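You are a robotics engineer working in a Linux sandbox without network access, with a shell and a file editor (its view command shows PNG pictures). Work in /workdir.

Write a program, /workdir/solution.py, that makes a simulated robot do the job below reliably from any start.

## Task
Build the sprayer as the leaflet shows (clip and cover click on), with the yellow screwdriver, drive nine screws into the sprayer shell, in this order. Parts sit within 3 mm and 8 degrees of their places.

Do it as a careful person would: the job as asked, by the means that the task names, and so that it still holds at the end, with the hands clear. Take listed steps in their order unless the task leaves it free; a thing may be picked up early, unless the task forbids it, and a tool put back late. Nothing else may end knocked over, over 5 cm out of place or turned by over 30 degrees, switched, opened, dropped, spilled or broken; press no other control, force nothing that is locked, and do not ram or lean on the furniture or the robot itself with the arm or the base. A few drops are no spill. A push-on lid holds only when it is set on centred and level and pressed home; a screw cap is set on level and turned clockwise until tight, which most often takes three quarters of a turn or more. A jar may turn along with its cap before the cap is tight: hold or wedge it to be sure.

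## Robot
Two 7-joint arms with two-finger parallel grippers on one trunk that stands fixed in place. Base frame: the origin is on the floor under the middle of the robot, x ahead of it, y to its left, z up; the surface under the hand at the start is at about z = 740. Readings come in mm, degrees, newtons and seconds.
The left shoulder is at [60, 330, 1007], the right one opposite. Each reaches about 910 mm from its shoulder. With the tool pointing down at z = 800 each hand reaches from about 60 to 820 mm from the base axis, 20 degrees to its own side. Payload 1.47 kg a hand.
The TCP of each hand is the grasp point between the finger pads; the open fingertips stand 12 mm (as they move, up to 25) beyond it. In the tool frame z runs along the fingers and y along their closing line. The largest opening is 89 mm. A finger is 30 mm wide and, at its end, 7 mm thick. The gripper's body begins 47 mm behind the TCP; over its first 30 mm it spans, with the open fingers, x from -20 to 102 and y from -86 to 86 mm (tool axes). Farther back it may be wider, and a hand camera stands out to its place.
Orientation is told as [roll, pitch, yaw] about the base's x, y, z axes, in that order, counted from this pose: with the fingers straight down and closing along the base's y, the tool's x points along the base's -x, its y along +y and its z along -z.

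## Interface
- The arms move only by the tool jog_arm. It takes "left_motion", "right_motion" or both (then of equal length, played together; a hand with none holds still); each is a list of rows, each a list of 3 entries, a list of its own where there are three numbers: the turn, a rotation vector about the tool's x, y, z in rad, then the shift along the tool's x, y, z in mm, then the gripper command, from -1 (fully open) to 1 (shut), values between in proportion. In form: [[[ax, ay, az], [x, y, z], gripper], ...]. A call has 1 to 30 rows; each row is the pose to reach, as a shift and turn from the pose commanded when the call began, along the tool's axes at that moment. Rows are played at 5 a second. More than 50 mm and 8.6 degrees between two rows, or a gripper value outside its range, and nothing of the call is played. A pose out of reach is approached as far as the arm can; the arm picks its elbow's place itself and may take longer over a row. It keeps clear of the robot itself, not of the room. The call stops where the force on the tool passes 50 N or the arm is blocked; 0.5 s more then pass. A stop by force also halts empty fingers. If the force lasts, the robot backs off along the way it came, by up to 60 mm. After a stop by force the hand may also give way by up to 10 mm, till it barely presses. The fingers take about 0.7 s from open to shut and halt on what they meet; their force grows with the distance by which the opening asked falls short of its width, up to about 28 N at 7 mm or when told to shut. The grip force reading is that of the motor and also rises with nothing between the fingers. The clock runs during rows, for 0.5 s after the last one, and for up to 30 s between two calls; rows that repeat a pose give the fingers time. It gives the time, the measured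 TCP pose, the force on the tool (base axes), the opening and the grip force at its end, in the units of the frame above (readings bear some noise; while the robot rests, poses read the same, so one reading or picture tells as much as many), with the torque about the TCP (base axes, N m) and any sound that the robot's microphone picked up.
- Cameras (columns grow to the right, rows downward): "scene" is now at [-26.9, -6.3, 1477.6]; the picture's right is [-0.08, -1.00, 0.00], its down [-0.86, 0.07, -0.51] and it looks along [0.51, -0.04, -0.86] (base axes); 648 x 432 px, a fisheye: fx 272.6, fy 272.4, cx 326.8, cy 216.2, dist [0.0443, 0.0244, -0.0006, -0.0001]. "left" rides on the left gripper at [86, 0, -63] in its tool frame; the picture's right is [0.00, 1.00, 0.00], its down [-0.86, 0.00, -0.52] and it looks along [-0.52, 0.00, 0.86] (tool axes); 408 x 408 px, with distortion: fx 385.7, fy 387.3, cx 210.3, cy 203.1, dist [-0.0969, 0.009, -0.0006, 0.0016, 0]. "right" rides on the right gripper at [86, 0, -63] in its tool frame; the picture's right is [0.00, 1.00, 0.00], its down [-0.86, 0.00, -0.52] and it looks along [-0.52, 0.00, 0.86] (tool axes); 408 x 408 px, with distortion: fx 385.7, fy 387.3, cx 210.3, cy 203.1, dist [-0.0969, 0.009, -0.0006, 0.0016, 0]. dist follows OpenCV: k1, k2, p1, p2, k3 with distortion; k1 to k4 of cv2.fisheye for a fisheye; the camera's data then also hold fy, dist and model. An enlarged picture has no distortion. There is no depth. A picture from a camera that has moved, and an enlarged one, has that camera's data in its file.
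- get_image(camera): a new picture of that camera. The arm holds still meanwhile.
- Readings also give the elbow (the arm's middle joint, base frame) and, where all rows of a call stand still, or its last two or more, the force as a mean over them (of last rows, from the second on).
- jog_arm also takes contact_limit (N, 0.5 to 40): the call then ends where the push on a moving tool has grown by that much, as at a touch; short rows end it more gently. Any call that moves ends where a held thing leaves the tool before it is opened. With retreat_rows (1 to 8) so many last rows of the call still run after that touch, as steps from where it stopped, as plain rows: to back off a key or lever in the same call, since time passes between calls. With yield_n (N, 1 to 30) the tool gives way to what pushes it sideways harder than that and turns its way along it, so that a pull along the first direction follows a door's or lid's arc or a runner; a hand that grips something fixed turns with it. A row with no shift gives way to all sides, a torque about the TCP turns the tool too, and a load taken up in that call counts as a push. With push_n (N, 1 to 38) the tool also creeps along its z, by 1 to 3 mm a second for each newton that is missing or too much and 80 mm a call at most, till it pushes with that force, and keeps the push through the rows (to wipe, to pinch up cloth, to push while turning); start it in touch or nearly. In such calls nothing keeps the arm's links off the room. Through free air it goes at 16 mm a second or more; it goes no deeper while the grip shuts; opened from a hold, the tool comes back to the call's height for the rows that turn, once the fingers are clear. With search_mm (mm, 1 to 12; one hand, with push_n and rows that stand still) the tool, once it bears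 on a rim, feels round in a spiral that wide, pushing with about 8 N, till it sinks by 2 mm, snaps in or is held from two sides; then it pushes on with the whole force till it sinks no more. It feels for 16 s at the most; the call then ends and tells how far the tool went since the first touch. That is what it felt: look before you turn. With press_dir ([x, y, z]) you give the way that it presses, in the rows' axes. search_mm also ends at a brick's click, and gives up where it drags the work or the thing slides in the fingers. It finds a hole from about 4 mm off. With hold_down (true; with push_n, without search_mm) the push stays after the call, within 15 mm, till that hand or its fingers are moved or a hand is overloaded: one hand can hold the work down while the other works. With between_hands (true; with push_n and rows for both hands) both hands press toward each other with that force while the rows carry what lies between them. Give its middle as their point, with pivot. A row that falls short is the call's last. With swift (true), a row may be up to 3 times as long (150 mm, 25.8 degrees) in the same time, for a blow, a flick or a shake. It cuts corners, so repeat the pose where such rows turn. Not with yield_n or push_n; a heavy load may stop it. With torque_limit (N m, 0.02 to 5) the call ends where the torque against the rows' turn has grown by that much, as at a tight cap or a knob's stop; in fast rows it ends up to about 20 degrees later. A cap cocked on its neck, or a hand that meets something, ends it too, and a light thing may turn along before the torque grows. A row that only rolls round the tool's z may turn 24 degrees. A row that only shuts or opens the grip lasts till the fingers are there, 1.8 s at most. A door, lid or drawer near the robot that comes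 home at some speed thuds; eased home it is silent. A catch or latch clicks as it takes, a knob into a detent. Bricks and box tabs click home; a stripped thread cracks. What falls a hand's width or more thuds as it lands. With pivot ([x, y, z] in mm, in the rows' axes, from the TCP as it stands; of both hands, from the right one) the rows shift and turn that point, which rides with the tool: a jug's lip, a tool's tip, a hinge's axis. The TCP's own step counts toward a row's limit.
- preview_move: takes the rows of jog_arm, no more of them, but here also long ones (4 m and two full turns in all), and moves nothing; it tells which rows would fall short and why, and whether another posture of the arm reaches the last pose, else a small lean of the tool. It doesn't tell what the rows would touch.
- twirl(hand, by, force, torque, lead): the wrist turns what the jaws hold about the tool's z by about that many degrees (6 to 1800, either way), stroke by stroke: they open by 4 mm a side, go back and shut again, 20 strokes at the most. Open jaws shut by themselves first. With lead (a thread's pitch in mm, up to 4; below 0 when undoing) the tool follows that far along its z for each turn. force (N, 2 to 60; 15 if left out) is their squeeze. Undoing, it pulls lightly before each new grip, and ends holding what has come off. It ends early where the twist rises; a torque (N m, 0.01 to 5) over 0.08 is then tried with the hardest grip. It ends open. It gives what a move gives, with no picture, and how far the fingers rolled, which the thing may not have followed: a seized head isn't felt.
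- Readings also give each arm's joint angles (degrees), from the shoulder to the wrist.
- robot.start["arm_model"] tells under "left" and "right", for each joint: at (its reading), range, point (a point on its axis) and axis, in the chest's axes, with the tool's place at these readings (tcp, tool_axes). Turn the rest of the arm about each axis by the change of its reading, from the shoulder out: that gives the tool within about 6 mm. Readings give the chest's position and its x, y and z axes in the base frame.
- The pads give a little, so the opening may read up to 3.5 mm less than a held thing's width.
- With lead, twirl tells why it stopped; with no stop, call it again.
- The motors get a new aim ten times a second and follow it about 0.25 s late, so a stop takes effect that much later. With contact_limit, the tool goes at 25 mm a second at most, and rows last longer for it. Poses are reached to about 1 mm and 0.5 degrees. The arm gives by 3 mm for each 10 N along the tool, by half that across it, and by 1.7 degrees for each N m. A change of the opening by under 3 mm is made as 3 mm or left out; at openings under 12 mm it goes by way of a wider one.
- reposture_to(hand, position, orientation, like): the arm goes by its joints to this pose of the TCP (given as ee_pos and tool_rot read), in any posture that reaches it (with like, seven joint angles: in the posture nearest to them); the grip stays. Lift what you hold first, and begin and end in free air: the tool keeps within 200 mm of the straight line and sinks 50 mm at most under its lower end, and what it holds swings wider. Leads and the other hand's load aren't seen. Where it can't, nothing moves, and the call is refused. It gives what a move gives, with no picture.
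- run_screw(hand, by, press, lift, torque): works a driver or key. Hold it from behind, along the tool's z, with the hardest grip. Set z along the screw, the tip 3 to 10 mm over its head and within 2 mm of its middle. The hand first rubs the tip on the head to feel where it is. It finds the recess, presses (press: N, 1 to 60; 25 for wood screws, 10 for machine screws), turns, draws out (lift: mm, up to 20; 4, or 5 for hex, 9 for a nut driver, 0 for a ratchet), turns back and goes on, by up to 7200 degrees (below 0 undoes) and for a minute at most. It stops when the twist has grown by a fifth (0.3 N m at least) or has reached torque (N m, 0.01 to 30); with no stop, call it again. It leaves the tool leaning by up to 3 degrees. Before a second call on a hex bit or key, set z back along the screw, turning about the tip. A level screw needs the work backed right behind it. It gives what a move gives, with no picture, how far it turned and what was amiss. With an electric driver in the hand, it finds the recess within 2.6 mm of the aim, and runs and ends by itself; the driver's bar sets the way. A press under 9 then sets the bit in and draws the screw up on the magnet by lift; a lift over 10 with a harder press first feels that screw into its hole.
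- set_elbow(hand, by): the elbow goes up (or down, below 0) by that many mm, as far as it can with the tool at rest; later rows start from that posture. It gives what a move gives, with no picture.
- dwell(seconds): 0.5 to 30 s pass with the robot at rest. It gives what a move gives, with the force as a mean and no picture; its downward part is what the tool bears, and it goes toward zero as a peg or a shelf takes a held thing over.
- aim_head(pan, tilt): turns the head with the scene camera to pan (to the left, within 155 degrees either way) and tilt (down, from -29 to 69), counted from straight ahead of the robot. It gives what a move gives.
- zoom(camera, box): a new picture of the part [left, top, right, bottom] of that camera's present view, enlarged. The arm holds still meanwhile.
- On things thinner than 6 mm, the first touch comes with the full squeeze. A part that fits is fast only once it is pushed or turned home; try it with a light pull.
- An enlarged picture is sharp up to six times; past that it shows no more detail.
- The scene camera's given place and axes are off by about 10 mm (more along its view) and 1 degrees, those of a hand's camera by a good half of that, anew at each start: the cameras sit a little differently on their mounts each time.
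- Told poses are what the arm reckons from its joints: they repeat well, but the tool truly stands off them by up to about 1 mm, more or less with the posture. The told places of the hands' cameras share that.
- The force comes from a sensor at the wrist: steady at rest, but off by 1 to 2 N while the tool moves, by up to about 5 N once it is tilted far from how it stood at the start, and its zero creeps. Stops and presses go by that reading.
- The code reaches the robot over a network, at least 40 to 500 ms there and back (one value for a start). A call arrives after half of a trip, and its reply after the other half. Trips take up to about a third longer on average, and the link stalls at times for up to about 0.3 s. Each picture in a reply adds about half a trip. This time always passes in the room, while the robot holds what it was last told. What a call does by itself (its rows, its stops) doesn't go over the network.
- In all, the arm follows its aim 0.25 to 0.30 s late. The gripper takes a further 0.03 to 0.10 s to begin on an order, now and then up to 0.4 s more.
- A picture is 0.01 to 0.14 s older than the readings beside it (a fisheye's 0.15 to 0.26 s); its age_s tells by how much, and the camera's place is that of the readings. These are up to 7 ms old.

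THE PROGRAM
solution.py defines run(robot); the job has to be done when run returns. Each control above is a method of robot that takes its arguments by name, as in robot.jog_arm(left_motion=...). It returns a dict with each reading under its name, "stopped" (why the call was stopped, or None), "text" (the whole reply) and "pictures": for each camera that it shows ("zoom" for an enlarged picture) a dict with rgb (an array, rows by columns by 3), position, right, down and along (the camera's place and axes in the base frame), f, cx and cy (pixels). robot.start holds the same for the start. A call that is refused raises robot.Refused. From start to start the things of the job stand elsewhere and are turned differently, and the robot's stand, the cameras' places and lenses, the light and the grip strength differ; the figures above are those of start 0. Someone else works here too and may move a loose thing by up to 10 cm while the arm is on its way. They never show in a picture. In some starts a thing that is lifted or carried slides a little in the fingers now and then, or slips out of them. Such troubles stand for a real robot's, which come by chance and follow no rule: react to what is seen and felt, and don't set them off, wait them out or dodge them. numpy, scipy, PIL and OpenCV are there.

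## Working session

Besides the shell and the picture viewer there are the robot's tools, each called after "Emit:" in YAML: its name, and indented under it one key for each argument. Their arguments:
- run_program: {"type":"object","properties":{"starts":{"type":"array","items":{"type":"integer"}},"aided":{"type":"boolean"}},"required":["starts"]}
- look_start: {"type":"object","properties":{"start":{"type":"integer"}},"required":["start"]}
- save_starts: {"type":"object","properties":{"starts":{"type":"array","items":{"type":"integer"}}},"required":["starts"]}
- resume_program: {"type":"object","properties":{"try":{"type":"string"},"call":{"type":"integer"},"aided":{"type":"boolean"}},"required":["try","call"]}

Start 0 reads:
t: 0.0
left_ee_pos: [394.1, 242.6, 1103.9]
left_tool_rot: [0.0, 0.0, 0.0]
left_wrist_force: [0.0, 0.0, 0.0]
left_torque: [0.0, 0.0, 0.0]
left_gripper_width: 88.7
left_grip_force: 0.0
left_joint angles: [60.1, -31.7, -32.5, 118.1, -16.4, 89.4, -148.2]
left_elbow: [26.0, 445.0, 1279.0]
right_ee_pos: [449.1, -111.3, 1046.2]
right_tool_rot: [0.1, 0.0, 0.0]
right_wrist_force: [0.0, 0.0, 0.0]
right_torque: [0.0, 0.0, 0.0]
right_gripper_width: 88.7
right_grip_force: 0.1
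right_joint angles: [34.8, -6.5, -5.2, 111.0, -0.6, 75.4, -150.2]
right_elbow: [77.9, -323.0, 1304.1]
chest position: [0.0, 0.1, 1006.9]
chest axes: [[1.0, 0.0, 0.0], [0.0, 1.0, 0.0], [0.0, 0.0, 1.0]]
head pan, tilt: [-4.8, 59.1]
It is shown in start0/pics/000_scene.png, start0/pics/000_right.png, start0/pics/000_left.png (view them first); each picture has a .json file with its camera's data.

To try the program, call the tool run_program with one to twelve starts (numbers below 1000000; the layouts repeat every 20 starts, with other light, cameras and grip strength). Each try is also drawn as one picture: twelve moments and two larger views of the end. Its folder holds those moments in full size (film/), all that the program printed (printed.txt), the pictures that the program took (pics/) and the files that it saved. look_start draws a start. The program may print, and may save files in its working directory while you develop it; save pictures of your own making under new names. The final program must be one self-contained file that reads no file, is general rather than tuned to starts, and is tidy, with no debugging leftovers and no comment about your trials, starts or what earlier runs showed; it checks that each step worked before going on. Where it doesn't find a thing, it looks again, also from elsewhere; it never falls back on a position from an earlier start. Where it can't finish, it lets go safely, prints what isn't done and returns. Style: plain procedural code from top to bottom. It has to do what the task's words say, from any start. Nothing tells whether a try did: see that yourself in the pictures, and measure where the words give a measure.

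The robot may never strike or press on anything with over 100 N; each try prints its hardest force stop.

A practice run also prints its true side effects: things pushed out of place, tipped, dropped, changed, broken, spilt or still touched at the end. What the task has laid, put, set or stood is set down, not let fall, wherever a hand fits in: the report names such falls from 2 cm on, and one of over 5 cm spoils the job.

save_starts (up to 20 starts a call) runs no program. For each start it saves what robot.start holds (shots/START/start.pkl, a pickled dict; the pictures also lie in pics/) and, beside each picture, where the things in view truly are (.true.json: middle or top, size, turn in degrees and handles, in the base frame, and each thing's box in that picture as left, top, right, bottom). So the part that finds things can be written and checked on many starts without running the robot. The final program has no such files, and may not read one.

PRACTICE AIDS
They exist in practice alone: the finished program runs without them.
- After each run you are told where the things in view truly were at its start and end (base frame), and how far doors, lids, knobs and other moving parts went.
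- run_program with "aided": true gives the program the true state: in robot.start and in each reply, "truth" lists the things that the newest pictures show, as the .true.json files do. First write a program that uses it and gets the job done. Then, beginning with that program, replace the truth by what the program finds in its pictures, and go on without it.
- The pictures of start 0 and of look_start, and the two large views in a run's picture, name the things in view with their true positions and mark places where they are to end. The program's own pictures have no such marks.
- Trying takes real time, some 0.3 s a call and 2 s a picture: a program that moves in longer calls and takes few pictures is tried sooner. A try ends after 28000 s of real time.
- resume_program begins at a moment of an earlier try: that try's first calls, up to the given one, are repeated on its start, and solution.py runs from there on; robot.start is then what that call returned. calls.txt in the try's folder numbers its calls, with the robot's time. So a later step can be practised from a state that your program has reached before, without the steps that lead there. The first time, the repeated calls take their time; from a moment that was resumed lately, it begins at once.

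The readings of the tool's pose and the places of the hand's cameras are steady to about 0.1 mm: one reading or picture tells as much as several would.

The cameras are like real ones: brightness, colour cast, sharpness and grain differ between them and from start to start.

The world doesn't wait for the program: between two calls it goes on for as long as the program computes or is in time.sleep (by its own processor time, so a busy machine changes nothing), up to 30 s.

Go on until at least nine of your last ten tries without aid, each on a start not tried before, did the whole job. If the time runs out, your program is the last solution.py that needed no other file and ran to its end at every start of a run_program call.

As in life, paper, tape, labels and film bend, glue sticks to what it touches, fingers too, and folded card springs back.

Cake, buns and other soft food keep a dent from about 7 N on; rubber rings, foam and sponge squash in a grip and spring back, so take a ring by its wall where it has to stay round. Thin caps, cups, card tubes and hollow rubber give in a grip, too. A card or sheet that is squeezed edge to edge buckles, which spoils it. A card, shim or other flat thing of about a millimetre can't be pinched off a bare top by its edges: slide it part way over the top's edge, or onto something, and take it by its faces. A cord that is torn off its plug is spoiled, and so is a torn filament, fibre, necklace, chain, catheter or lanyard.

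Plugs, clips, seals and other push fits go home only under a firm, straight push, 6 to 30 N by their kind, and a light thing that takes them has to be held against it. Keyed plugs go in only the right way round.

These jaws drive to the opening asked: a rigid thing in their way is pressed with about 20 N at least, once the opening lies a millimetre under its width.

```bash
cd /workdir; ls -laR . | head -50; nproc; free -g; python3 -c "import numpy, scipy, cv2; print(numpy.__version__, scipy.__version__, cv2.__version__)"
```

```text
.:
total 16
drwxr-xr-x  4 agent agent 4096 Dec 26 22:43 .
drwxr-xr-x 22 root  root  4096 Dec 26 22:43 ..
drwxr-xr-x  2 agent agent 4096 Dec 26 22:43 pics
drwxr-xr-x  3 agent agent 4096 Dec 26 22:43 start0

./pics:
total 8
drwxr-xr-x 2 agent agent 4096 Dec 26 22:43 .
drwxr-xr-x 4 agent agent 4096 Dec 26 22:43 ..

./start0:
total 12
drwxr-xr-x 3 agent agent 4096 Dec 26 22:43 .
drwxr-xr-x 4 agent agent 4096 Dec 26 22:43 ..
drwxr-xr-x 2 agent agent 4096 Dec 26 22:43 pics

./start0/pics:
total 888
drwxr-xr-x 2 agent agent   4096 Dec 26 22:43 .
drwxr-xr-x 3 agent agent   4096 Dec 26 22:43 ..
-rw-r--r-- 1 agent agent    271 Jan  1  1970 000_left.json
-rw-r--r-- 1 agent agent 273734 Jan  1  1970 000_left.png
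-rw-r--r-- 1 agent agent    268 Jan  1  1970 000_right.json
-rw-r--r-- 1 agent agent 253675 Jan  1  1970 000_right.png
-rw-r--r-- 1 agent agent    273 Jan  1  1970 000_scene.json
-rw-r--r-- 1 agent agent 357434 Jan  1  1970 000_scene.png
2
               total        used        free      shared  buff/cache   available
Mem:               3           0           3           0           0           3
Swap:              0           0           0
2.3.5 1.16.1 4.12.0
```

View /workdir/start0/pics/000_scene.png

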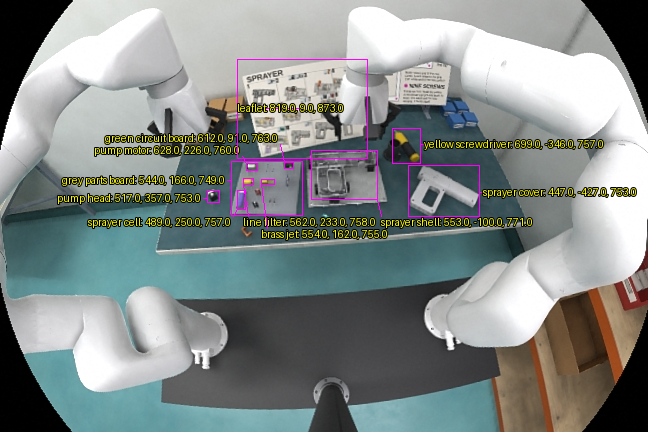

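View /workdir/start0/pics/000_right.png

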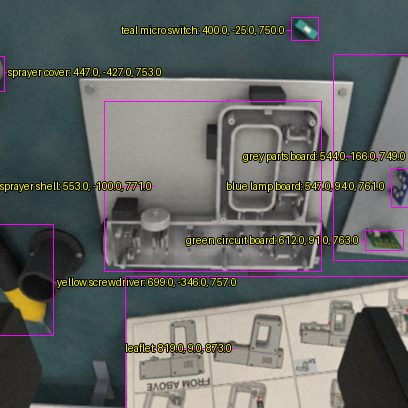

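View /workdir/start0/pics/000_left.png

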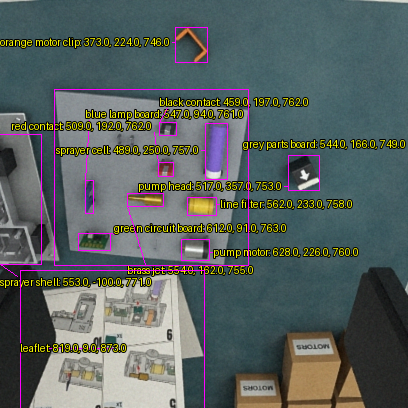

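Emit:
save_starts:
  starts: [0,1,2,3,4,5,6,7,8,9,10,11,12,13,14,15,16,17,18,19]

```text
shots/0: start.pkl, pics/000_scene.true.json, pics/000_right.true.json, pics/000_left.true.json
shots/1: start.pkl, pics/000_scene.true.json, pics/000_right.true.json, pics/000_left.true.json
shots/2: start.pkl, pics/000_scene.true.json, pics/000_right.true.json, pics/000_left.true.json
shots/3: start.pkl, pics/000_scene.true.json, pics/000_right.true.json, pics/000_left.true.json
shots/4: start.pkl, pics/000_scene.true.json, pics/000_right.true.json, pics/000_left.true.json
shots/5: start.pkl, pics/000_scene.true.json, pics/000_right.true.json, pics/000_left.true.json
shots/6: start.pkl, pics/000_scene.true.json, pics/000_right.true.json, pics/000_left.true.json
shots/7: start.pkl, pics/000_scene.true.json, pics/000_right.true.json, pics/000_left.true.json
shots/8: start.pkl, pics/000_scene.true.json, pics/000_right.true.json, pics/000_left.true.json
shots/9: start.pkl, pics/000_scene.true.json, pics/000_right.true.json, pics/000_left.true.json
shots/10: start.pkl, pics/000_scene.true.json, pics/000_right.true.json, pics/000_left.true.json
shots/11: start.pkl, pics/000_scene.true.json, pics/000_right.true.json, pics/000_left.true.json
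shots/12: start.pkl, pics/000_scene.true.json, pics/000_right.true.json, pics/000_left.true.json
shots/13: start.pkl, pics/000_scene.true.json, pics/000_right.true.json, pics/000_left.true.json
shots/14: start.pkl, pics/000_scene.true.json, pics/000_right.true.json, pics/000_left.true.json
shots/15: start.pkl, pics/000_scene.true.json, pics/000_right.true.json, pics/000_left.true.json
shots/16: start.pkl, pics/000_scene.true.json, pics/000_right.true.json, pics/000_left.true.json
shots/17: start.pkl, pics/000_scene.true.json, pics/000_right.true.json, pics/000_left.true.json
shots/18: start.pkl, pics/000_scene.true.json, pics/000_right.true.json, pics/000_left.true.json
shots/19: start.pkl, pics/000_scene.true.json, pics/000_right.true.json, pics/000_left.true.json
```

```bash
cd /workdir; cat start0/pics/*.json; ls -R shots | head -30
```

```text
{"position": [307.8, 242.8, 1166.5], "right": [0.0011, 1.0, 0.0012], "down": [0.8564, -0.0015, 0.5162], "along": [0.5162, 0.0005, -0.8564], "f": 385.7, "cx": 210.3, "cy": 203.1, "fy": 387.3, "dist": [-0.0969, 0.009, -0.0006, 0.0016, 0], "model": "radial", "age_s": 0.023}{"position": [363.5, -111.9, 1109.9], "right": [0.0017, 1.0, 0.002], "down": [0.8566, -0.0025, 0.516], "along": [0.516, 0.0008, -0.8566], "f": 385.7, "cx": 210.3, "cy": 203.1, "fy": 387.3, "dist": [-0.0969, 0.009, -0.0006, 0.0016, 0], "model": "radial", "age_s": 0.04}{"position": [-26.9, -6.3, 1477.6], "right": [-0.0829, -0.9966, 0.0], "down": [-0.8554, 0.0712, -0.5131], "along": [0.5114, -0.0425, -0.8583], "f": 272.6, "cx": 326.8, "cy": 216.2, "fy": 272.4, "dist": [0.0443, 0.0244, -0.0006, -0.0001], "model": "fisheye", "age_s": 0.212}shots:
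0
1
10
11
12
13
14
15
16
17
18
19
2
3
4
5
6
7
8
9

shots/0:
pics
start.pkl

shots/0/pics:
000_left.json
000_left.png
000_left.true.json
```

```bash
cd /workdir; cat shots/0/pics/000_scene.true.json; echo; cat shots/0/pics/000_right.true.json; echo; cat shots/0/pics/000_left.true.json; python3 -c "
import pickle
s=pickle.load(open('shots/0/start.pkl','rb'))
for k,v in s.items():
    if k=='pictures':
        for c,p in v.items(): print(c,{a:(b.shape if a=='rgb' else b) for a,b in p.items()})
    else: print(k,repr(v))
"
```

```text
{"time_s": 0.0, "things": [{"name": "pump motor", "centre": [628.0, 226.0, 760.0], "size": [24.0, 24.0, 31.0], "yaw": -107.0, "tilt": 90, "foot_top_z": [748.0, 772.0], "box": [246, 163, 257, 170]}, {"name": "pump head", "centre": [517.0, 357.0, 753.0], "size": [28.0, 26.0, 26.0], "yaw": 29.0, "tilt": 0, "foot_top_z": [740.0, 766.0], "box": [207, 190, 219, 202]}, {"name": "green circuit board", "centre": [612.0, 91.0, 763.0], "size": [34.0, 6.0, 30.0], "yaw": -96.0, "tilt": 0, "foot_top_z": [748.0, 778.0], "box": [284, 162, 293, 168]}, {"name": "line filter", "centre": [562.0, 233.0, 758.0], "size": [20.0, 20.0, 30.0], "yaw": -107.0, "tilt": 90, "foot_top_z": [748.0, 768.0], "box": [243, 178, 253, 184]}, {"name": "brass jet", "centre": [554.0, 162.0, 755.0], "size": [14.0, 14.0, 44.0], "yaw": 85.0, "tilt": 90, "foot_top_z": [748.0, 762.0], "box": [261, 179, 274, 184]}, {"name": "blue lamp board", "centre": [547.0, 94.0, 761.0], "size": [2.0, 32.0, 26.0], "yaw": -96.0, "tilt": 0, "foot_top_z": [748.0, 774.0]}, {"name": "red contact", "centre": [509.0, 192.0, 762.0], "size": [16.0, 5.0, 28.0], "yaw": -96.0, "tilt": 0, "foot_top_z": [748.0, 776.0]}, {"name": "black contact", "centre": [459.0, 197.0, 762.0], "size": [16.0, 5.0, 28.0], "yaw": -96.0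, "tilt": 0, "foot_top_z": [748.0, 776.0]}, {"name": "sprayer cell", "centre": [489.0, 250.0, 757.0], "size": [18.0, 18.0, 65.0], "yaw": -96.0, "tilt": 90, "foot_top_z": [748.0, 766.0], "box": [237, 190, 245, 209]}, {"name": "teal micro switch", "centre": [400.0, -25.0, 750.0], "size": [20.0, 6.0, 21.0], "yaw": 58.0, "tilt": 0, "foot_top_z": [740.0, 761.0]}, {"name": "orange motor clip", "centre": [373.0, 224.0, 746.0], "size": [12.0, 32.0, 17.0], "yaw": 131.0, "tilt": 90, "foot_top_z": [740.0, 752.0]}, {"name": "sprayer cover", "centre": [447.0, -427.0, 753.0], "size": [222.0, 185.0, 27.0], "yaw": -128.0, "tilt": 0, "foot_top_z": [740.0, 767.0], "box": [408, 165, 479, 216]}, {"name": "yellow screwdriver", "centre": [699.0, -346.0, 757.0], "size": [34.0, 34.0, 182.0], "yaw": -75.0, "tilt": 90, "foot_top_z": [740.0, 774.0], "box": [392, 128, 420, 163]}, {"name": "sprayer shell", "centre": [553.0, -100.0, 771.0], "size": [222.0, 185.0, 41.0], "yaw": -90.0, "tilt": 0, "foot_top_z": [751.0, 792.0], "box": [311, 150, 377, 199]}, {"name": "grey parts board", "centre": [544.0, 166.0, 749.0], "size": [220.0, 225.0, 18.0], "yaw": -96.0, "tilt": 0, "foot_top_z": [740.0, 758.0], "box": [231, 161, 302, 215]}, {"name": "leaflet", "centre": [819.0, 9.0, 873.0], "size": [420.0, 193.0, 265.0], "yaw": -79.0, "tilt": 0, "foot_top_z": [740.0, 1005.0], "box": [237, 59, 367, 158]}]}
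{"time_s": 0.0, "things": [{"name": "pump motor", "centre": [628.0, 226.0, 760.0], "size": [24.0, 24.0, 31.0], "yaw": -107.0, "tilt": 90, "foot_top_z": [748.0, 772.0]}, {"name": "pump head", "centre": [517.0, 357.0, 753.0], "size": [28.0, 26.0, 26.0], "yaw": 29.0, "tilt": 0, "foot_top_z": [740.0, 766.0]}, {"name": "green circuit board", "centre": [612.0, 91.0, 763.0], "size": [34.0, 6.0, 30.0], "yaw": -96.0, "tilt": 0, "foot_top_z": [748.0, 778.0], "box": [365, 230, 403, 250]}, {"name": "line filter", "centre": [562.0, 233.0, 758.0], "size": [20.0, 20.0, 30.0], "yaw": -107.0, "tilt": 90, "foot_top_z": [748.0, 768.0]}, {"name": "brass jet", "centre": [554.0, 162.0, 755.0], "size": [14.0, 14.0, 44.0], "yaw": 85.0, "tilt": 90, "foot_top_z": [748.0, 762.0]}, {"name": "blue lamp board", "centre": [547.0, 94.0, 761.0], "size": [2.0, 32.0, 26.0], "yaw": -96.0, "tilt": 0, "foot_top_z": [748.0, 774.0], "box": [391, 168, 412, 207]}, {"name": "red contact", "centre": [509.0, 192.0, 762.0], "size": [16.0, 5.0, 28.0], "yaw": -96.0, "tilt": 0, "foot_top_z": [748.0, 776.0]}, {"name": "black contact", "centre": [459.0, 197.0, 762.0], "size": [16.0, 5.0, 28.0], "yaw": -96.0, "tilt": 0, "foot_top_z": [748.0, 776.0]}, {"name": "sprayer cell", "centre": [489.0, 250.0, 757.0], "size": [18.0, 18.0, 65.0], "yaw": -96.0, "tilt": 90, "foot_top_z": [748.0, 766.0]}, {"name": "teal micro switch", "centre": [400.0, -25.0, 750.0], "size": [20.0, 6.0, 21.0], "yaw": 58.0, "tilt": 0, "foot_top_z": [740.0, 761.0], "box": [291, 17, 318, 40]}, {"name": "orange motor clip", "centre": [373.0, 224.0, 746.0], "size": [12.0, 32.0, 17.0], "yaw": 131.0, "tilt": 90, "foot_top_z": [740.0, 752.0]}, {"name": "sprayer cover", "centre": [447.0, -427.0, 753.0], "size": [222.0, 185.0, 27.0], "yaw": -128.0, "tilt": 0, "foot_top_z":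 [740.0, 767.0], "box": [-6, 56, 4, 91]}, {"name": "yellow screwdriver", "centre": [699.0, -346.0, 757.0], "size": [34.0, 34.0, 182.0], "yaw": -75.0, "tilt": 90, "foot_top_z": [740.0, 774.0], "box": [-7, 224, 53, 335]}, {"name": "sprayer shell", "centre": [553.0, -100.0, 771.0], "size": [222.0, 185.0, 41.0], "yaw": -90.0, "tilt": 0, "foot_top_z": [751.0, 792.0], "box": [104, 101, 321, 271]}, {"name": "grey parts board", "centre": [544.0, 166.0, 749.0], "size": [220.0, 225.0, 18.0], "yaw": -96.0, "tilt": 0, "foot_top_z": [740.0, 758.0], "box": [333, 54, 429, 260]}, {"name": "leaflet", "centre": [819.0, 9.0, 873.0], "size": [420.0, 193.0, 265.0], "yaw": -79.0, "tilt": 0, "foot_top_z": [740.0, 1005.0], "box": [125, 276, 429, 421]}]}
{"time_s": 0.0, "things": [{"name": "pump motor", "centre": [628.0, 226.0, 760.0], "size": [24.0, 24.0, 31.0], "yaw": -107.0, "tilt": 90, "foot_top_z": [748.0, 772.0], "box": [181, 239, 209, 260]}, {"name": "pump head", "centre": [517.0, 357.0, 753.0], "size": [28.0, 26.0, 26.0], "yaw": 29.0, "tilt": 0, "foot_top_z": [740.0, 766.0], "box": [288, 155, 319, 190]}, {"name": "green circuit board", "centre": [612.0, 91.0, 763.0], "size": [34.0, 6.0, 30.0], "yaw": -96.0, "tilt": 0, "foot_top_z": [748.0, 778.0], "box": [78, 233, 110, 250]}, {"name": "line filter", "centre": [562.0, 233.0, 758.0], "size": [20.0, 20.0, 30.0], "yaw": -107.0, "tilt": 90, "foot_top_z": [748.0, 768.0], "box": [187, 197, 216, 215]}, {"name": "brass jet", "centre": [554.0, 162.0, 755.0], "size": [14.0, 14.0, 44.0], "yaw": 85.0, "tilt": 90, "foot_top_z": [748.0, 762.0], "box": [127, 193, 163, 206]}, {"name": "blue lamp board", "centre": [547.0, 94.0, 761.0], "size": [2.0, 32.0, 26.0], "yaw": -96.0, "tilt": 0, "foot_top_z": [748.0, 774.0], "box": [85, 180, 93, 213]}, {"name": "red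 contact", "centre": [509.0, 192.0, 762.0], "size": [16.0, 5.0, 28.0], "yaw": -96.0, "tilt": 0, "foot_top_z": [748.0, 776.0], "box": [158, 162, 173, 176]}, {"name": "black contact", "centre": [459.0, 197.0, 762.0], "size": [16.0, 5.0, 28.0], "yaw": -96.0, "tilt": 0, "foot_top_z": [748.0, 776.0], "box": [159, 122, 176, 135]}, {"name": "sprayer cell", "centre": [489.0, 250.0, 757.0], "size": [18.0, 18.0, 65.0], "yaw": -96.0, "tilt": 90, "foot_top_z": [748.0, 766.0], "box": [205, 123, 227, 179]}, {"name": "teal micro switch", "centre": [400.0, -25.0, 750.0], "size": [20.0, 6.0, 21.0], "yaw": 58.0, "tilt": 0, "foot_top_z": [740.0, 761.0]}, {"name": "orange motor clip", "centre": [373.0, 224.0, 746.0], "size": [12.0, 32.0, 17.0], "yaw": 131.0, "tilt": 90, "foot_top_z": [740.0, 752.0], "box": [175, 27, 207, 62]}, {"name": "sprayer cover", "centre": [447.0, -427.0, 753.0], "size": [222.0, 185.0, 27.0], "yaw": -128.0, "tilt": 0, "foot_top_z": [740.0, 767.0]}, {"name": "yellow screwdriver", "centre": [699.0, -346.0, 757.0], "size": [34.0, 34.0, 182.0], "yaw": -75.0, "tilt": 90, "foot_top_z": [740.0, 774.0]}, {"name": "sprayer shell", "centre": [553.0, -100.0, 771.0], "size": [222.0, 185.0, 41.0], "yaw": -90.0, "tilt": 0, "foot_top_z": [751.0, 792.0], "box": [-7, 134, 41, 264]}, {"name": "grey parts board", "centre": [544.0, 166.0, 749.0], "size": [220.0, 225.0, 18.0], "yaw": -96.0, "tilt": 0, "foot_top_z": [740.0, 758.0], "box": [54, 89, 248, 265]}, {"name": "leaflet", "centre": [819.0, 9.0, 873.0], "size": [420.0, 193.0, 265.0], "yaw": -79.0, "tilt": 0, "foot_top_z": [740.0, 1005.0], "box": [20, 270, 204, 422]}]}stopped None
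text 't: 0.0\nleft_ee_pos: [394.1, 242.6, 1103.9]\nleft_tool_rot: [0.0, 0.0, 0.0]\nleft_wrist_force: [0.0, 0.0, 0.0]\nleft_torque: [0.0, 0.0, 0.0]\nleft_gripper_width: 88.7\nleft_grip_force: 0.0\nleft_joint angles: [60.1, -31.7, -32.5, 118.1, -16.4, 89.4, -148.2]\nleft_elbow: [26.0, 445.0, 1279.0]\nright_ee_pos: [449.1, -111.3, 1046.2]\nright_tool_rot: [0.1, 0.0, 0.0]\nright_wrist_force: [0.0, 0.0, 0.0]\nright_torque: [0.0, 0.0, 0.0]\nright_gripper_width: 88.7\nright_grip_force: 0.1\nright_joint angles: [34.8, -6.5, -5.2, 111.0, -0.6, 75.4, -150.2]\nright_elbow: [77.9, -323.0, 1304.1]\nchest position: [0.0, 0.1, 1006.9]\nchest axes: [[1.0, 0.0, 0.0], [0.0, 1.0, 0.0], [0.0, 0.0, 1.0]]\nhead pan, tilt: [-4.8, 59.1]'
t 0.0
left_ee_pos [394.1, 242.6, 1103.9]
left_tool_rot [0.0, 0.0, 0.0]
left_wrist_force [0.0, 0.0, 0.0]
left_torque [0.0, 0.0, 0.0]
left_gripper_width 88.7
left_grip_force 0.0
left_joint angles [60.1, -31.7, -32.5, 118.1, -16.4, 89.4, -148.2]
left_elbow [26.0, 445.0, 1279.0]
right_ee_pos [449.1, -111.3, 1046.2]
right_tool_rot [0.1, 0.0, 0.0]
right_wrist_force [0.0, 0.0, 0.0]
right_torque [0.0, 0.0, 0.0]
right_gripper_width 88.7
right_grip_force 0.1
right_joint angles [34.8, -6.5, -5.2, 111.0, -0.6, 75.4, -150.2]
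right_elbow [77.9, -323.0, 1304.1]
chest position [0.0, 0.1, 1006.9]
chest axes [[1.0, 0.0, 0.0], [0.0, 1.0, 0.0], [0.0, 0.0, 1.0]]
head pan, tilt [-4.8, 59.1]
scene {'position': array([ -26.9,   -6.3, 1477.6]), 'right': array([-0.0829, -0.9966,  0.    ]), 'down': array([-0.8554,  0.0712, -0.5131]), 'along': array([ 0.5114, -0.0425, -0.8583]), 'f': 272.6, 'cx': 326.8, 'cy': 216.2, 'fy': 272.4, 'dist': array([ 0.0443,  0.0244, -0.0006, -0.0001]), 'model': 'fisheye', 'age_s': 0.212, 'rgb': (432, 648, 3)}
right {'position': array([ 363.5, -111.9, 1109.9]), 'right': array([0.0017, 1.    , 0.002 ]), 'down': array([ 0.8566, -0.0025,  0.516 ]), 'along': array([ 5.160e-01,  8.000e-04, -8.566e-01]), 'f': 385.7, 'cx': 210.3, 'cy': 203.1, 'fy': 387.3, 'dist': array([-0.0969,  0.009 , -0.0006,  0.0016,  0.    ]), 'model': 'radial', 'age_s': 0.04, 'rgb': (408, 408, 3)}
left {'position': array([ 307.8,  242.8, 1166.5]), 'right': array([0.0011, 1.    , 0.0012]), 'down': array([ 0.8564, -0.0015,  0.5162]), 'along': array([ 5.162e-01,  5.000e-04, -8.564e-01]), 'f': 385.7, 'cx': 210.3, 'cy': 203.1, 'fy': 387.3, 'dist': array([-0.0969,  0.009 , -0.0006,  0.0016,  0.    ]), 'model': 'radial', 'age_s': 0.023, 'rgb': (408, 408, 3)}
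arm_model {'left': {'at': [60.13, -31.73, -32.51, 118.11, -16.43, 89.45, -148.16], 'range': [[-175.0, 175.0], [-116.0, 118.0], [-175.0, 175.0], [-3.0, 181.0], [-175.0, 175.0], [-95.0, 178.0], [-175.0, 175.0]], 'point': [[60.0, 330.0, 0.0], [60.0, 330.0, 0.0], [-16.8, 463.6, 249.2], [26.5, 445.0, 272.5], [329.6, 282.7, 343.6], [329.6, 282.7, 343.6], [394.2, 242.6, 246.6]], 'axis': [[0.0, 0.0, -1.0], [0.8671, 0.4981, 0.0], [0.262, -0.4561, -0.8505], [0.5036, 0.8164, -0.2827], [-0.8496, 0.5273, 0.0095], [0.5274, 0.8496, 0.0002], [-0.0003, -0.0001, 1.0]], 'slides': [False, False, False, False, False, False, False], 'tcp': [394.2, 242.6, 96.8], 'tool_axes': [[-1.0, -0.0002, -0.0003], [-0.0002, 1.0, 0.0001], [0.0003, 0.0001, -1.0]]}, 'right': {'at': [34.82, -6.46, -5.19, 111.0, -0.56, 75.4, -150.17], 'range': [[-175.0, 175.0], [-116.0, 118.0], [-175.0, 175.0], [-3.0, 181.0], [-175.0, 175.0], [-95.0, 178.0], [-175.0, 175.0]], 'point': [[60.0, -330.0, 0.0], [60.0, -330.0, 0.0], [32.9, -348.8, 291.1], [78.3, -323.1, 297.0], [383.2, -149.3, 285.9], [383.2, -149.3, 285.9], [449.2, -111.4, 189.0]], 'axis': [[0.0, 0.0, 1.0], [-0.571, 0.821, 0.0], [-0.0924, -0.0643, 0.9936], [-0.4949, 0.8689, 0.0102], [0.8398, 0.4812, -0.2514], [-0.4971, 0.8677, 0.0007], [0.0002, 0.0009, -1.0]], 'slides': [False, False, False, False, False, False, False], 'tcp': [449.2, -111.3, 39.2], 'tool_axes': [[-1.0, 0.0004, -0.0002], [0.0004, 1.0, 0.0009], [0.0002, 0.0009, -1.0]]}}
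```

```bash
cd /workdir; cat > /tmp/mont.py <<'E'
import sys
from PIL import Image
out=sys.argv[1]; cols=int(sys.argv[2]); sc=float(sys.argv[3]); fs=sys.argv[4:]
ims=[Image.open(f).convert('RGB') for f in fs]
ims=[i.resize((int(i.width*sc),int(i.height*sc)),Image.LANCZOS) for i in ims]
w=max(i.width for i in ims);h=max(i.height for i in ims)
rows=(len(ims)+cols-1)//cols
M=Image.new('RGB',(w*cols,h*rows))
for k,i in enumerate(ims): M.paste(i,((k%cols)*w,(k//cols)*h))
M.save(out)
E
mkdir -p tools; cp /tmp/mont.py tools/; python3 tools/mont.py /tmp/m.png 3 1 shots/{0,1,2,3,4,5,6,7,8}/pics/000_scene.png
python3 - <<'E'
import json,glob
for s in range(20):
    d={}
    for c in ['scene','left','right']:
        for t in json.load(open(f'/workdir/shots/{s}/pics/000_{c}.true.json'))['things']: d[t['name']]=t
    print(s, '; '.join(f"{n.split()[-1] if n.split()[-1] not in('board','contact') else n.split()[0]} {t['centre'][0]:.0f},{t['centre'][1]:.0f},{t['centre'][2]:.0f}/{t['yaw']:.0f}" for n,t in d.items()))
E
```

```text
0 motor 628,226,760/-107; head 517,357,753/29; green 612,91,763/-96; filter 562,233,758/-107; jet 554,162,755/85; blue 547,94,761/-96; red 509,192,762/-96; black 459,197,762/-96; cell 489,250,757/-96; switch 400,-25,750/58; clip 373,224,746/131; cover 447,-427,753/-128; screwdriver 699,-346,757/-75; shell 553,-100,771/-90; grey 544,166,749/-96; leaflet 819,9,873/-79
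1 motor 548,293,760/-93; head 345,173,757/-43; green 546,157,763/-90; filter 481,293,758/-93; jet 481,222,755/90; cell 407,303,757/-90; switch 553,366,750/71; clip 600,334,749/-18; cover 561,-424,753/78; screwdriver 633,-293,757/89; shell 419,-39,771/148; grey 471,225,749/-90; box 808,550,770/-93; leaflet 756,82,873/-84
2 motor 619,350,760/-111; head 478,285,759/-44; green 579,220,763/-106; filter 555,369,758/-111; jet 535,301,755/74; blue 516,234,761/-106; red 496,338,762/-106; black 448,352,762/-106; cell 487,399,757/-106; switch 303,1,750/156; clip 686,46,746/-121; cover 462,-274,753/-131; screwdriver 727,-186,757/41; shell 503,0,771/-90; grey 526,307,749/-106; leaflet 822,164,873/-89
3 motor 640,192,760/-104; head 695,105,756/-31; green 641,56,763/-89; filter 573,191,758/-104; jet 574,120,755/92; blue 576,51,761/-89; red 526,144,762/-89; black 476,143,762/-89; cell 499,199,757/-89; switch 394,-132,750/-39; clip 388,-248,746/128; cover 546,-547,753/-126; screwdriver 472,-351,763/-49; shell 553,-200,771/-90; grey 564,122,749/-89
4 motor 595,175,760/-102; head 402,109,759/88; green 559,43,763/-105; filter 530,191,758/-102; jet 512,123,755/75; blue 495,56,761/-105; red 472,159,762/-105; black 424,172,762/-105; cell 461,220,757/-105; clip 360,-56,746/-6; cover 461,-555,753/-119; screwdriver 369,-208,763/-99; shell 503,-200,771/-90; grey 503,128,749/-105
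5 motor 560,246,760/-102; head 345,-142,753/-61; green 556,110,763/-91; filter 493,247,758/-102; jet 492,176,755/90; blue 491,107,761/-91; red 445,202,762/-91; black 395,203,762/-91; cell 420,259,757/-91; switch 520,346,750/57; clip 724,124,746/31; cover 467,-398,753/61; screwdriver 715,-334,757/-26; shell 503,-100,771/-90; grey 482,180,749/-91; leaflet 862,34,873/-89
6 motor 589,219,760/-89; head 559,36,759/-75; green 621,87,763/-75; filter 524,202,758/-89; jet 542,134,755/105; blue 559,67,761/-75; red 489,146,762/-75; black 441,133,762/-75; cell 450,193,757/-75; switch 709,0,750/-128; clip 699,-85,746/-26; cover 485,-540,753/-81; screwdriver 725,-263,757/49; shell 553,-150,771/-90; grey 531,134,749/-75
7 motor 625,248,760/-112; head 702,-37,753/45; green 595,116,763/-102; filter 559,262,758/-112; jet 545,192,755/79; blue 531,125,761/-102; red 503,227,762/-102; black 454,237,762/-102; cell 488,287,757/-102; switch 590,243,756/79; clip 699,65,746/28; cover 528,-515,753/-41; screwdriver 712,-224,757/170; shell 553,-100,771/-90; grey 535,197,749/-102
8 motor 660,238,760/-89; head 487,-29,753/141; green 687,105,763/-78; filter 595,224,758/-89; jet 610,155,755/103; blue 625,87,761/-78; red 558,169,762/-78; black 509,158,762/-78; cell 520,218,757/-78; switch 523,-125,750/107; clip 743,68,749/-37; cover 607,-462,753/21; screwdriver 495,-233,757/31; shell 653,-150,771/-90; grey 599,155,749/-78
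9 motor 493,348,760/-97; head 366,0,753/-64; green 499,212,763/-86; filter 426,343,758/-97; jet 430,273,755/94; cell 351,349,757/-86; switch 648,247,750/-145; clip 339,432,746/-60; cover 439,-255,753/-178; screwdriver 674,-54,757/-23; shell 503,0,771/-90; grey 419,275,749/-86
10 motor 634,215,760/-116; head 358,58,753/98; green 596,84,763/-105; filter 570,232,758/-116; jet 551,164,755/75; blue 532,98,761/-105; red 511,201,762/-105; black 463,214,762/-105; cell 501,262,757/-105; switch 388,-37,750/52; clip 720,-74,746/24; cover 503,-456,753/109; screwdriver 428,-213,757/-177; shell 553,-150,771/-90; grey 541,170,749/-105
11 motor 519,295,760/-106; head 628,152,753/-36; green 505,160,763/-95; filter 452,301,758/-106; jet 446,230,755/86; blue 440,161,761/-95; red 400,259,762/-95; black 351,263,762/-95; cell 379,317,757/-95; clip 365,412,746/-112; cover 540,-395,753/10; screwdriver 484,-218,757/-105; shell 503,-50,771/-90; grey 436,234,749/-95; leaflet 774,88,873/-93
12 motor 545,270,760/-98; head 367,337,756/50; green 537,134,763/-93; filter 478,273,758/-98; jet 475,202,755/87; blue 471,133,761/-93; red 428,229,762/-93; black 378,232,762/-93; cell 405,287,757/-93; switch 569,213,756/112; cover 475,-418,753/-104; screwdriver 713,-312,757/129; shell 503,-100,771/-90; grey 465,206,749/-93; leaflet 801,5,873/-98
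13 motor 483,180,760/-101; head 566,97,753/60; green 481,44,763/-90; filter 416,181,758/-101; jet 416,110,755/90; blue 416,41,761/-90; cell 342,191,757/-90; clip 435,322,746/27; cover 471,-460,753/170; screwdriver 614,2,757/-170; shell 453,-150,771/-90; grey 406,113,749/-90; leaflet 785,-42,873/-91; box 758,450,770/-93
14 motor 648,293,760/-100; head 401,280,753/36; green 646,157,763/-90; filter 581,293,758/-100; jet 581,222,755/91; blue 581,153,761/-90; red 533,247,762/-90; black 483,247,762/-90; cell 507,303,757/-90; switch 560,356,743/-169; clip 712,279,746/-35; cover 528,-335,753/-90; screwdriver 375,18,757/161; shell 603,-50,771/-90; grey 571,225,749/-90
15 motor 453,230,760/-84; head 586,72,753/42; green 491,100,763/-73; filter 389,211,758/-84; jet 410,143,755/107; blue 430,77,761/-73; red 356,153,762/-73; cell 315,199,757/-73; clip 621,129,746/57; cover 477,-475,753/-149; screwdriver 621,-124,757/7; shell 453,-150,771/-90; grey 399,143,749/-73; leaflet 769,2,873/-92
16 motor 548,235,760/-108; head 658,-116,753/-66; green 531,100,763/-96; filter 482,242,758/-108; jet 474,172,755/84; blue 466,103,761/-96; red 429,202,762/-96; black 379,207,762/-96; cell 409,260,757/-96; switch 626,180,750/165; clip 591,240,750/-6; cover 562,-489,753/35; screwdriver 435,-276,757/-52; shell 503,-100,771/-90; grey 464,176,749/-96
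17 motor 476,293,760/-103; head 276,-39,753/-67; green 469,157,763/-92; filter 409,296,758/-103; jet 407,225,755/89; cell 336,308,757/-92; switch 445,231,756/105; clip 568,369,746/24; cover 378,-438,753/-11; screwdriver 589,-342,757/-17; shell 453,-50,771/-90; grey 396,228,749/-92; leaflet 736,33,873/-88; box 758,550,770/-93
18 motor 617,243,760/-93; head 747,-12,753/107; green 632,108,763/-83; filter 551,235,758/-93; jet 560,165,755/98; red 509,183,762/-83; black 459,177,762/-83; cell 476,236,757/-83; switch 563,303,750/177; clip 805,5,746/-161; cover 496,-409,753/-89; screwdriver 656,-373,757/-2; shell 603,-100,771/-90; grey 549,166,749/-83
19 motor 610,285,760/-92; head 780,76,753/72; green 629,151,763/-81; filter 544,275,758/-92; jet 555,205,755/100; blue 565,137,761/-81; red 503,222,762/-81; black 454,214,762/-81; cell 469,273,757/-81; switch 678,51,743/8; clip 420,-31,746/-33; cover 553,-383,753/89; screwdriver 432,-108,760/84; shell 603,-100,771/-90; grey 544,206,749/-81
```

View /tmp/m.png

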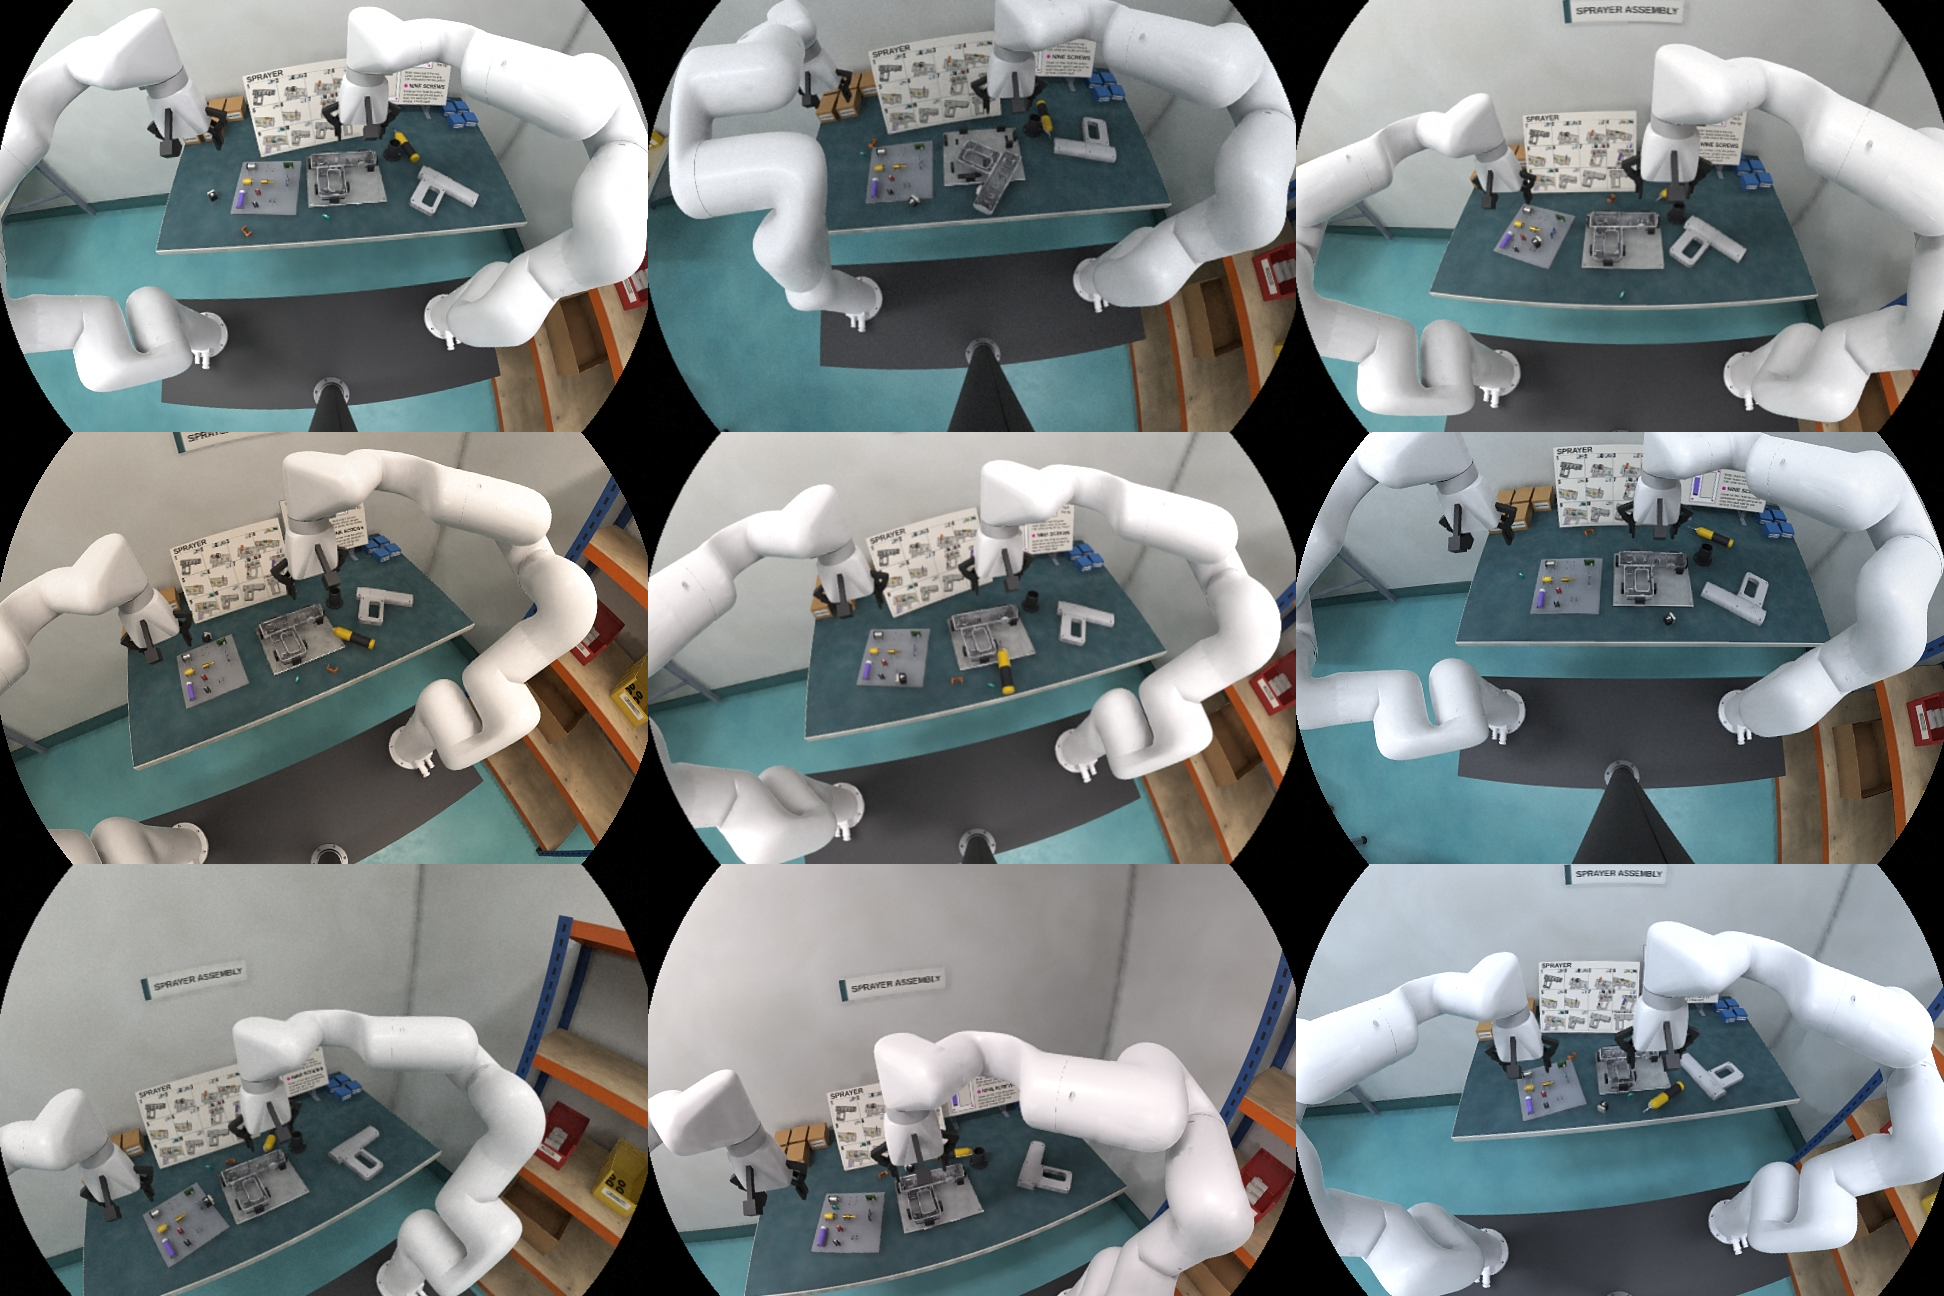

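```bash
cd /workdir; cat > lib0.py <<'E'
import numpy as np, cv2, time
from scipy.spatial.transform import Rotation as Rot
R0 = np.diag([-1.0, 1.0, -1.0])
S = {}
def note(r):
    S['r'] = r
    return r
def rot_of(rpy):
    return Rot.from_euler('xyz', rpy, degrees=True).as_matrix() @ R0
def pose(hand):
    r = S['r']
    return np.array(r[hand + '_ee_pos'], float), rot_of(r[hand + '_tool_rot'])
def move(robot, hand, p, R=None, grip=None, step=45, turn=8, **kw):
    if grip is not None: S[hand + 'g'] = grip
    g = S.get(hand + 'g', -1)
    for _ in range(4):
        p0, Ra = pose(hand)
        if R is None: R = Ra
        d = Ra.T @ (np.array(p, float) - p0)
        rv = Rot.from_matrix(Ra.T @ R).as_rotvec()
        n = max(1, int(np.ceil(max(np.linalg.norm(d) / step, np.degrees(np.linalg.norm(rv)) / turn))))
        rows = [[list(rv * k / n), list(d * k / n), g] for k in range(1, min(n, 30) + 1)]
        r = note(robot.jog_arm(**{hand + '_motion': rows}, **kw))
        if n <= 30 or r['stopped']: break
    return r
def save(name, rgb):
    cv2.imwrite(name + '.png', np.ascontiguousarray(rgb[:, :, ::-1]))
E
cat > /tmp/main.py <<'E'
def run(robot):
    note(robot.start)
    r = move(robot, 'right', [350, -450, 1100], R0)
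    print(r['text'], r.keys(), r['pictures'].keys())
    r = move(robot, 'left', [350, 450, 1100], R0)
    r = note(robot.aim_head(pan=-5, tilt=38))
    print(r['text'], r['pictures'].keys())
    r = robot.get_image(camera='scene')
    print(r['text'])
    for box in ([220,130,470,270],[240,150,310,210],[300,150,370,210],[240,200,310,260],[300,200,370,260],[360,140,450,240]):
        r = robot.zoom(camera='scene', box=box)
        print(r['text'], {k:(v.shape if k=='rgb' else v) for k,v in r['pictures']['zoom'].items()})
E
cat lib0.py /tmp/main.py > solution.py
```

```text
(no output)
```

Emit:
run_program:
  starts: [0]
  aided: true

```text
start 0: the program ran to its end; ended at 8 s after 10 calls; force stops 0; side effects: none; picture: runs/002_start0/film.png
truly, at the start (base frame, mm): pump motor middle [628.0, 226.0, 760.0], turned -107.0 degrees; pump head middle [517.0, 357.0, 753.0], turned 29.0 degrees; green circuit board middle [612.0, 91.0, 763.0], turned -96.0 degrees; line filter middle [562.0, 233.0, 758.0], turned -107.0 degrees; brass jet middle [554.0, 162.0, 755.0], turned 85.0 degrees; blue lamp board middle [547.0, 94.0, 761.0], turned -96.0 degrees; red contact middle [509.0, 192.0, 762.0], turned -96.0 degrees; black contact middle [459.0, 197.0, 762.0], turned -96.0 degrees; sprayer cell middle [489.0, 250.0, 757.0], turned -96.0 degrees; teal micro switch middle [400.0, -25.0, 750.0], turned 58.0 degrees; orange motor clip middle [373.0, 224.0, 746.0], turned 131.0 degrees; sprayer cover middle [447.0, -427.0, 753.0], turned -128.0 degrees; yellow screwdriver middle [699.0, -346.0, 757.0], turned -75.0 degrees; sprayer shell middle [553.0, -100.0, 771.0], turned -90.0 degrees; grey parts board middle [544.0, 166.0, 749.0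], turned -96.0 degrees; leaflet middle [819.0, 9.0, 873.0], turned -79.0 degrees
truly, at the end (base frame, mm): pump motor middle [628.0, 226.0, 760.0], turned -107.0 degrees; pump head middle [517.0, 357.0, 753.0], turned 29.0 degrees; green circuit board middle [612.0, 91.0, 763.0], turned -96.0 degrees; line filter middle [562.0, 233.0, 758.0], turned -107.0 degrees; brass jet middle [554.0, 162.0, 755.0], turned 85.0 degrees; blue lamp board middle [547.0, 94.0, 761.0], turned -96.0 degrees; red contact middle [509.0, 192.0, 762.0], turned -96.0 degrees; black contact middle [459.0, 197.0, 762.0], turned -96.0 degrees; sprayer cell middle [489.0, 250.0, 757.0], turned -96.0 degrees; orange motor clip middle [373.0, 224.0, 746.0], turned 131.0 degrees; sprayer cover middle [447.0, -427.0, 753.0], turned -128.0 degrees; yellow screwdriver middle [699.0, -346.0, 757.0], turned -75.0 degrees; sprayer shell middle [553.0, -100.0, 771.0], turned -90.0 degrees
t: [0.0, 0.0, 0.0]
left_wrist_force: [-0.2, -0.2, 0.3]
left_torque: [0.03, -0.02, -0.01]
left_gripper_width: 88.7
left_grip_force: 0.0
left_joint angles: [51.8, -53.4, -41.9, 121.0, -33.2, 101.8, -164.0]
left_elbow: [-43.1, 517.9, 1213.1]
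right_ee_pos: [350.4, -449.3, 1100.8]
right_tool_rot: [0.1, 0.0, 0.0]
right_wrist_force: [-0.2, 0.1, -0.1]
right_torque: [-0.01, -0.03, 0.0]
right_gripper_width: 88.7
right_grip_force: 0.1
right_joint angles: [39.6, -45.9, -38.1, 121.9, -26.4, 96.4, -172.2]
right_elbow: [-58.9, -471.2, 1240.9]
chest position: [0.0, 0.1, 1006.9]
chest axes: [[1.0, 0.0, 0.0], [0.0, 1.0, 0.0], [0.0, 0.0, 1.0]]
head pan, tilt: [-5.0, 38.1] dict_keys([])
taken
2.35 times; it has an f, cx and cy of its own {'position': array([  -4.2,   -8.6, 1509.9]), 'right': array([-0.0869, -0.9962,  0.    ]), 'down': array([-0.6139,  0.0536, -0.7875]), 'along': array([ 0.7846, -0.0685, -0.6163]), 'f': 641.5, 'cx': 270.6, 'cy': 367.8, 'age_s': 0.217, 'rgb': (648, 648, 3)}
8.74 times; it has an f, cx and cy of its own {'position': array([  -4.2,   -8.6, 1509.9]), 'right': array([-0.0869, -0.9962,  0.    ]), 'down': array([-0.6139,  0.0536, -0.7876]), 'along': array([ 0.7846, -0.0685, -0.6162]), 'f': 2381.6, 'cx': 794.7, 'cy': 654.2, 'age_s': 0.204, 'rgb': (648, 648, 3)}
8.87 times; it has an f, cx and cy of its own {'position': array([  -4.2,   -8.6, 1509.9]), 'right': array([-0.0869, -0.9962,  0.    ]), 'down': array([-0.6139,  0.0536, -0.7876]), 'along': array([ 0.7846, -0.0685, -0.6162]), 'f': 2417.3, 'cx': 248.8, 'cy': 652.2, 'age_s': 0.224, 'rgb': (648, 648, 3)}
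8.84 times; it has an f, cx and cy of its own {'position': array([  -4.2,   -8.6, 1509.9]), 'right': array([-0.0869, -0.9962,  0.    ]), 'down': array([-0.6139,  0.0536, -0.7876]), 'along': array([ 0.7846, -0.0685, -0.6162]), 'f': 2409.3, 'cx': 796.4, 'cy': 196.3, 'age_s': 0.197, 'rgb': (648, 648, 3)}
8.87 times; it has an f, cx and cy of its own {'position': array([  -4.2,   -8.6, 1509.9]), 'right': array([-0.0869, -0.9962,  0.    ]), 'down': array([-0.6139,  0.0536, -0.7876]), 'along': array([ 0.7846, -0.0685, -0.6162]), 'f': 2417.3, 'cx': 249.3, 'cy': 199.1, 'age_s': 0.227, 'rgb': (648, 648, 3)}
5.98 times; it has an f, cx and cy of its own {'position': array([  -4.2,   -8.6, 1509.9]), 'right': array([-0.0869, -0.9962,  0.    ]), 'down': array([-0.6139,  0.0536, -0.7876]), 'along': array([ 0.7846, -0.0685, -0.6162]), 'f': 1631.5, 'cx': -176.9, 'cy': 496.2, 'age_s': 0.224, 'rgb': (648, 648, 3)}
```

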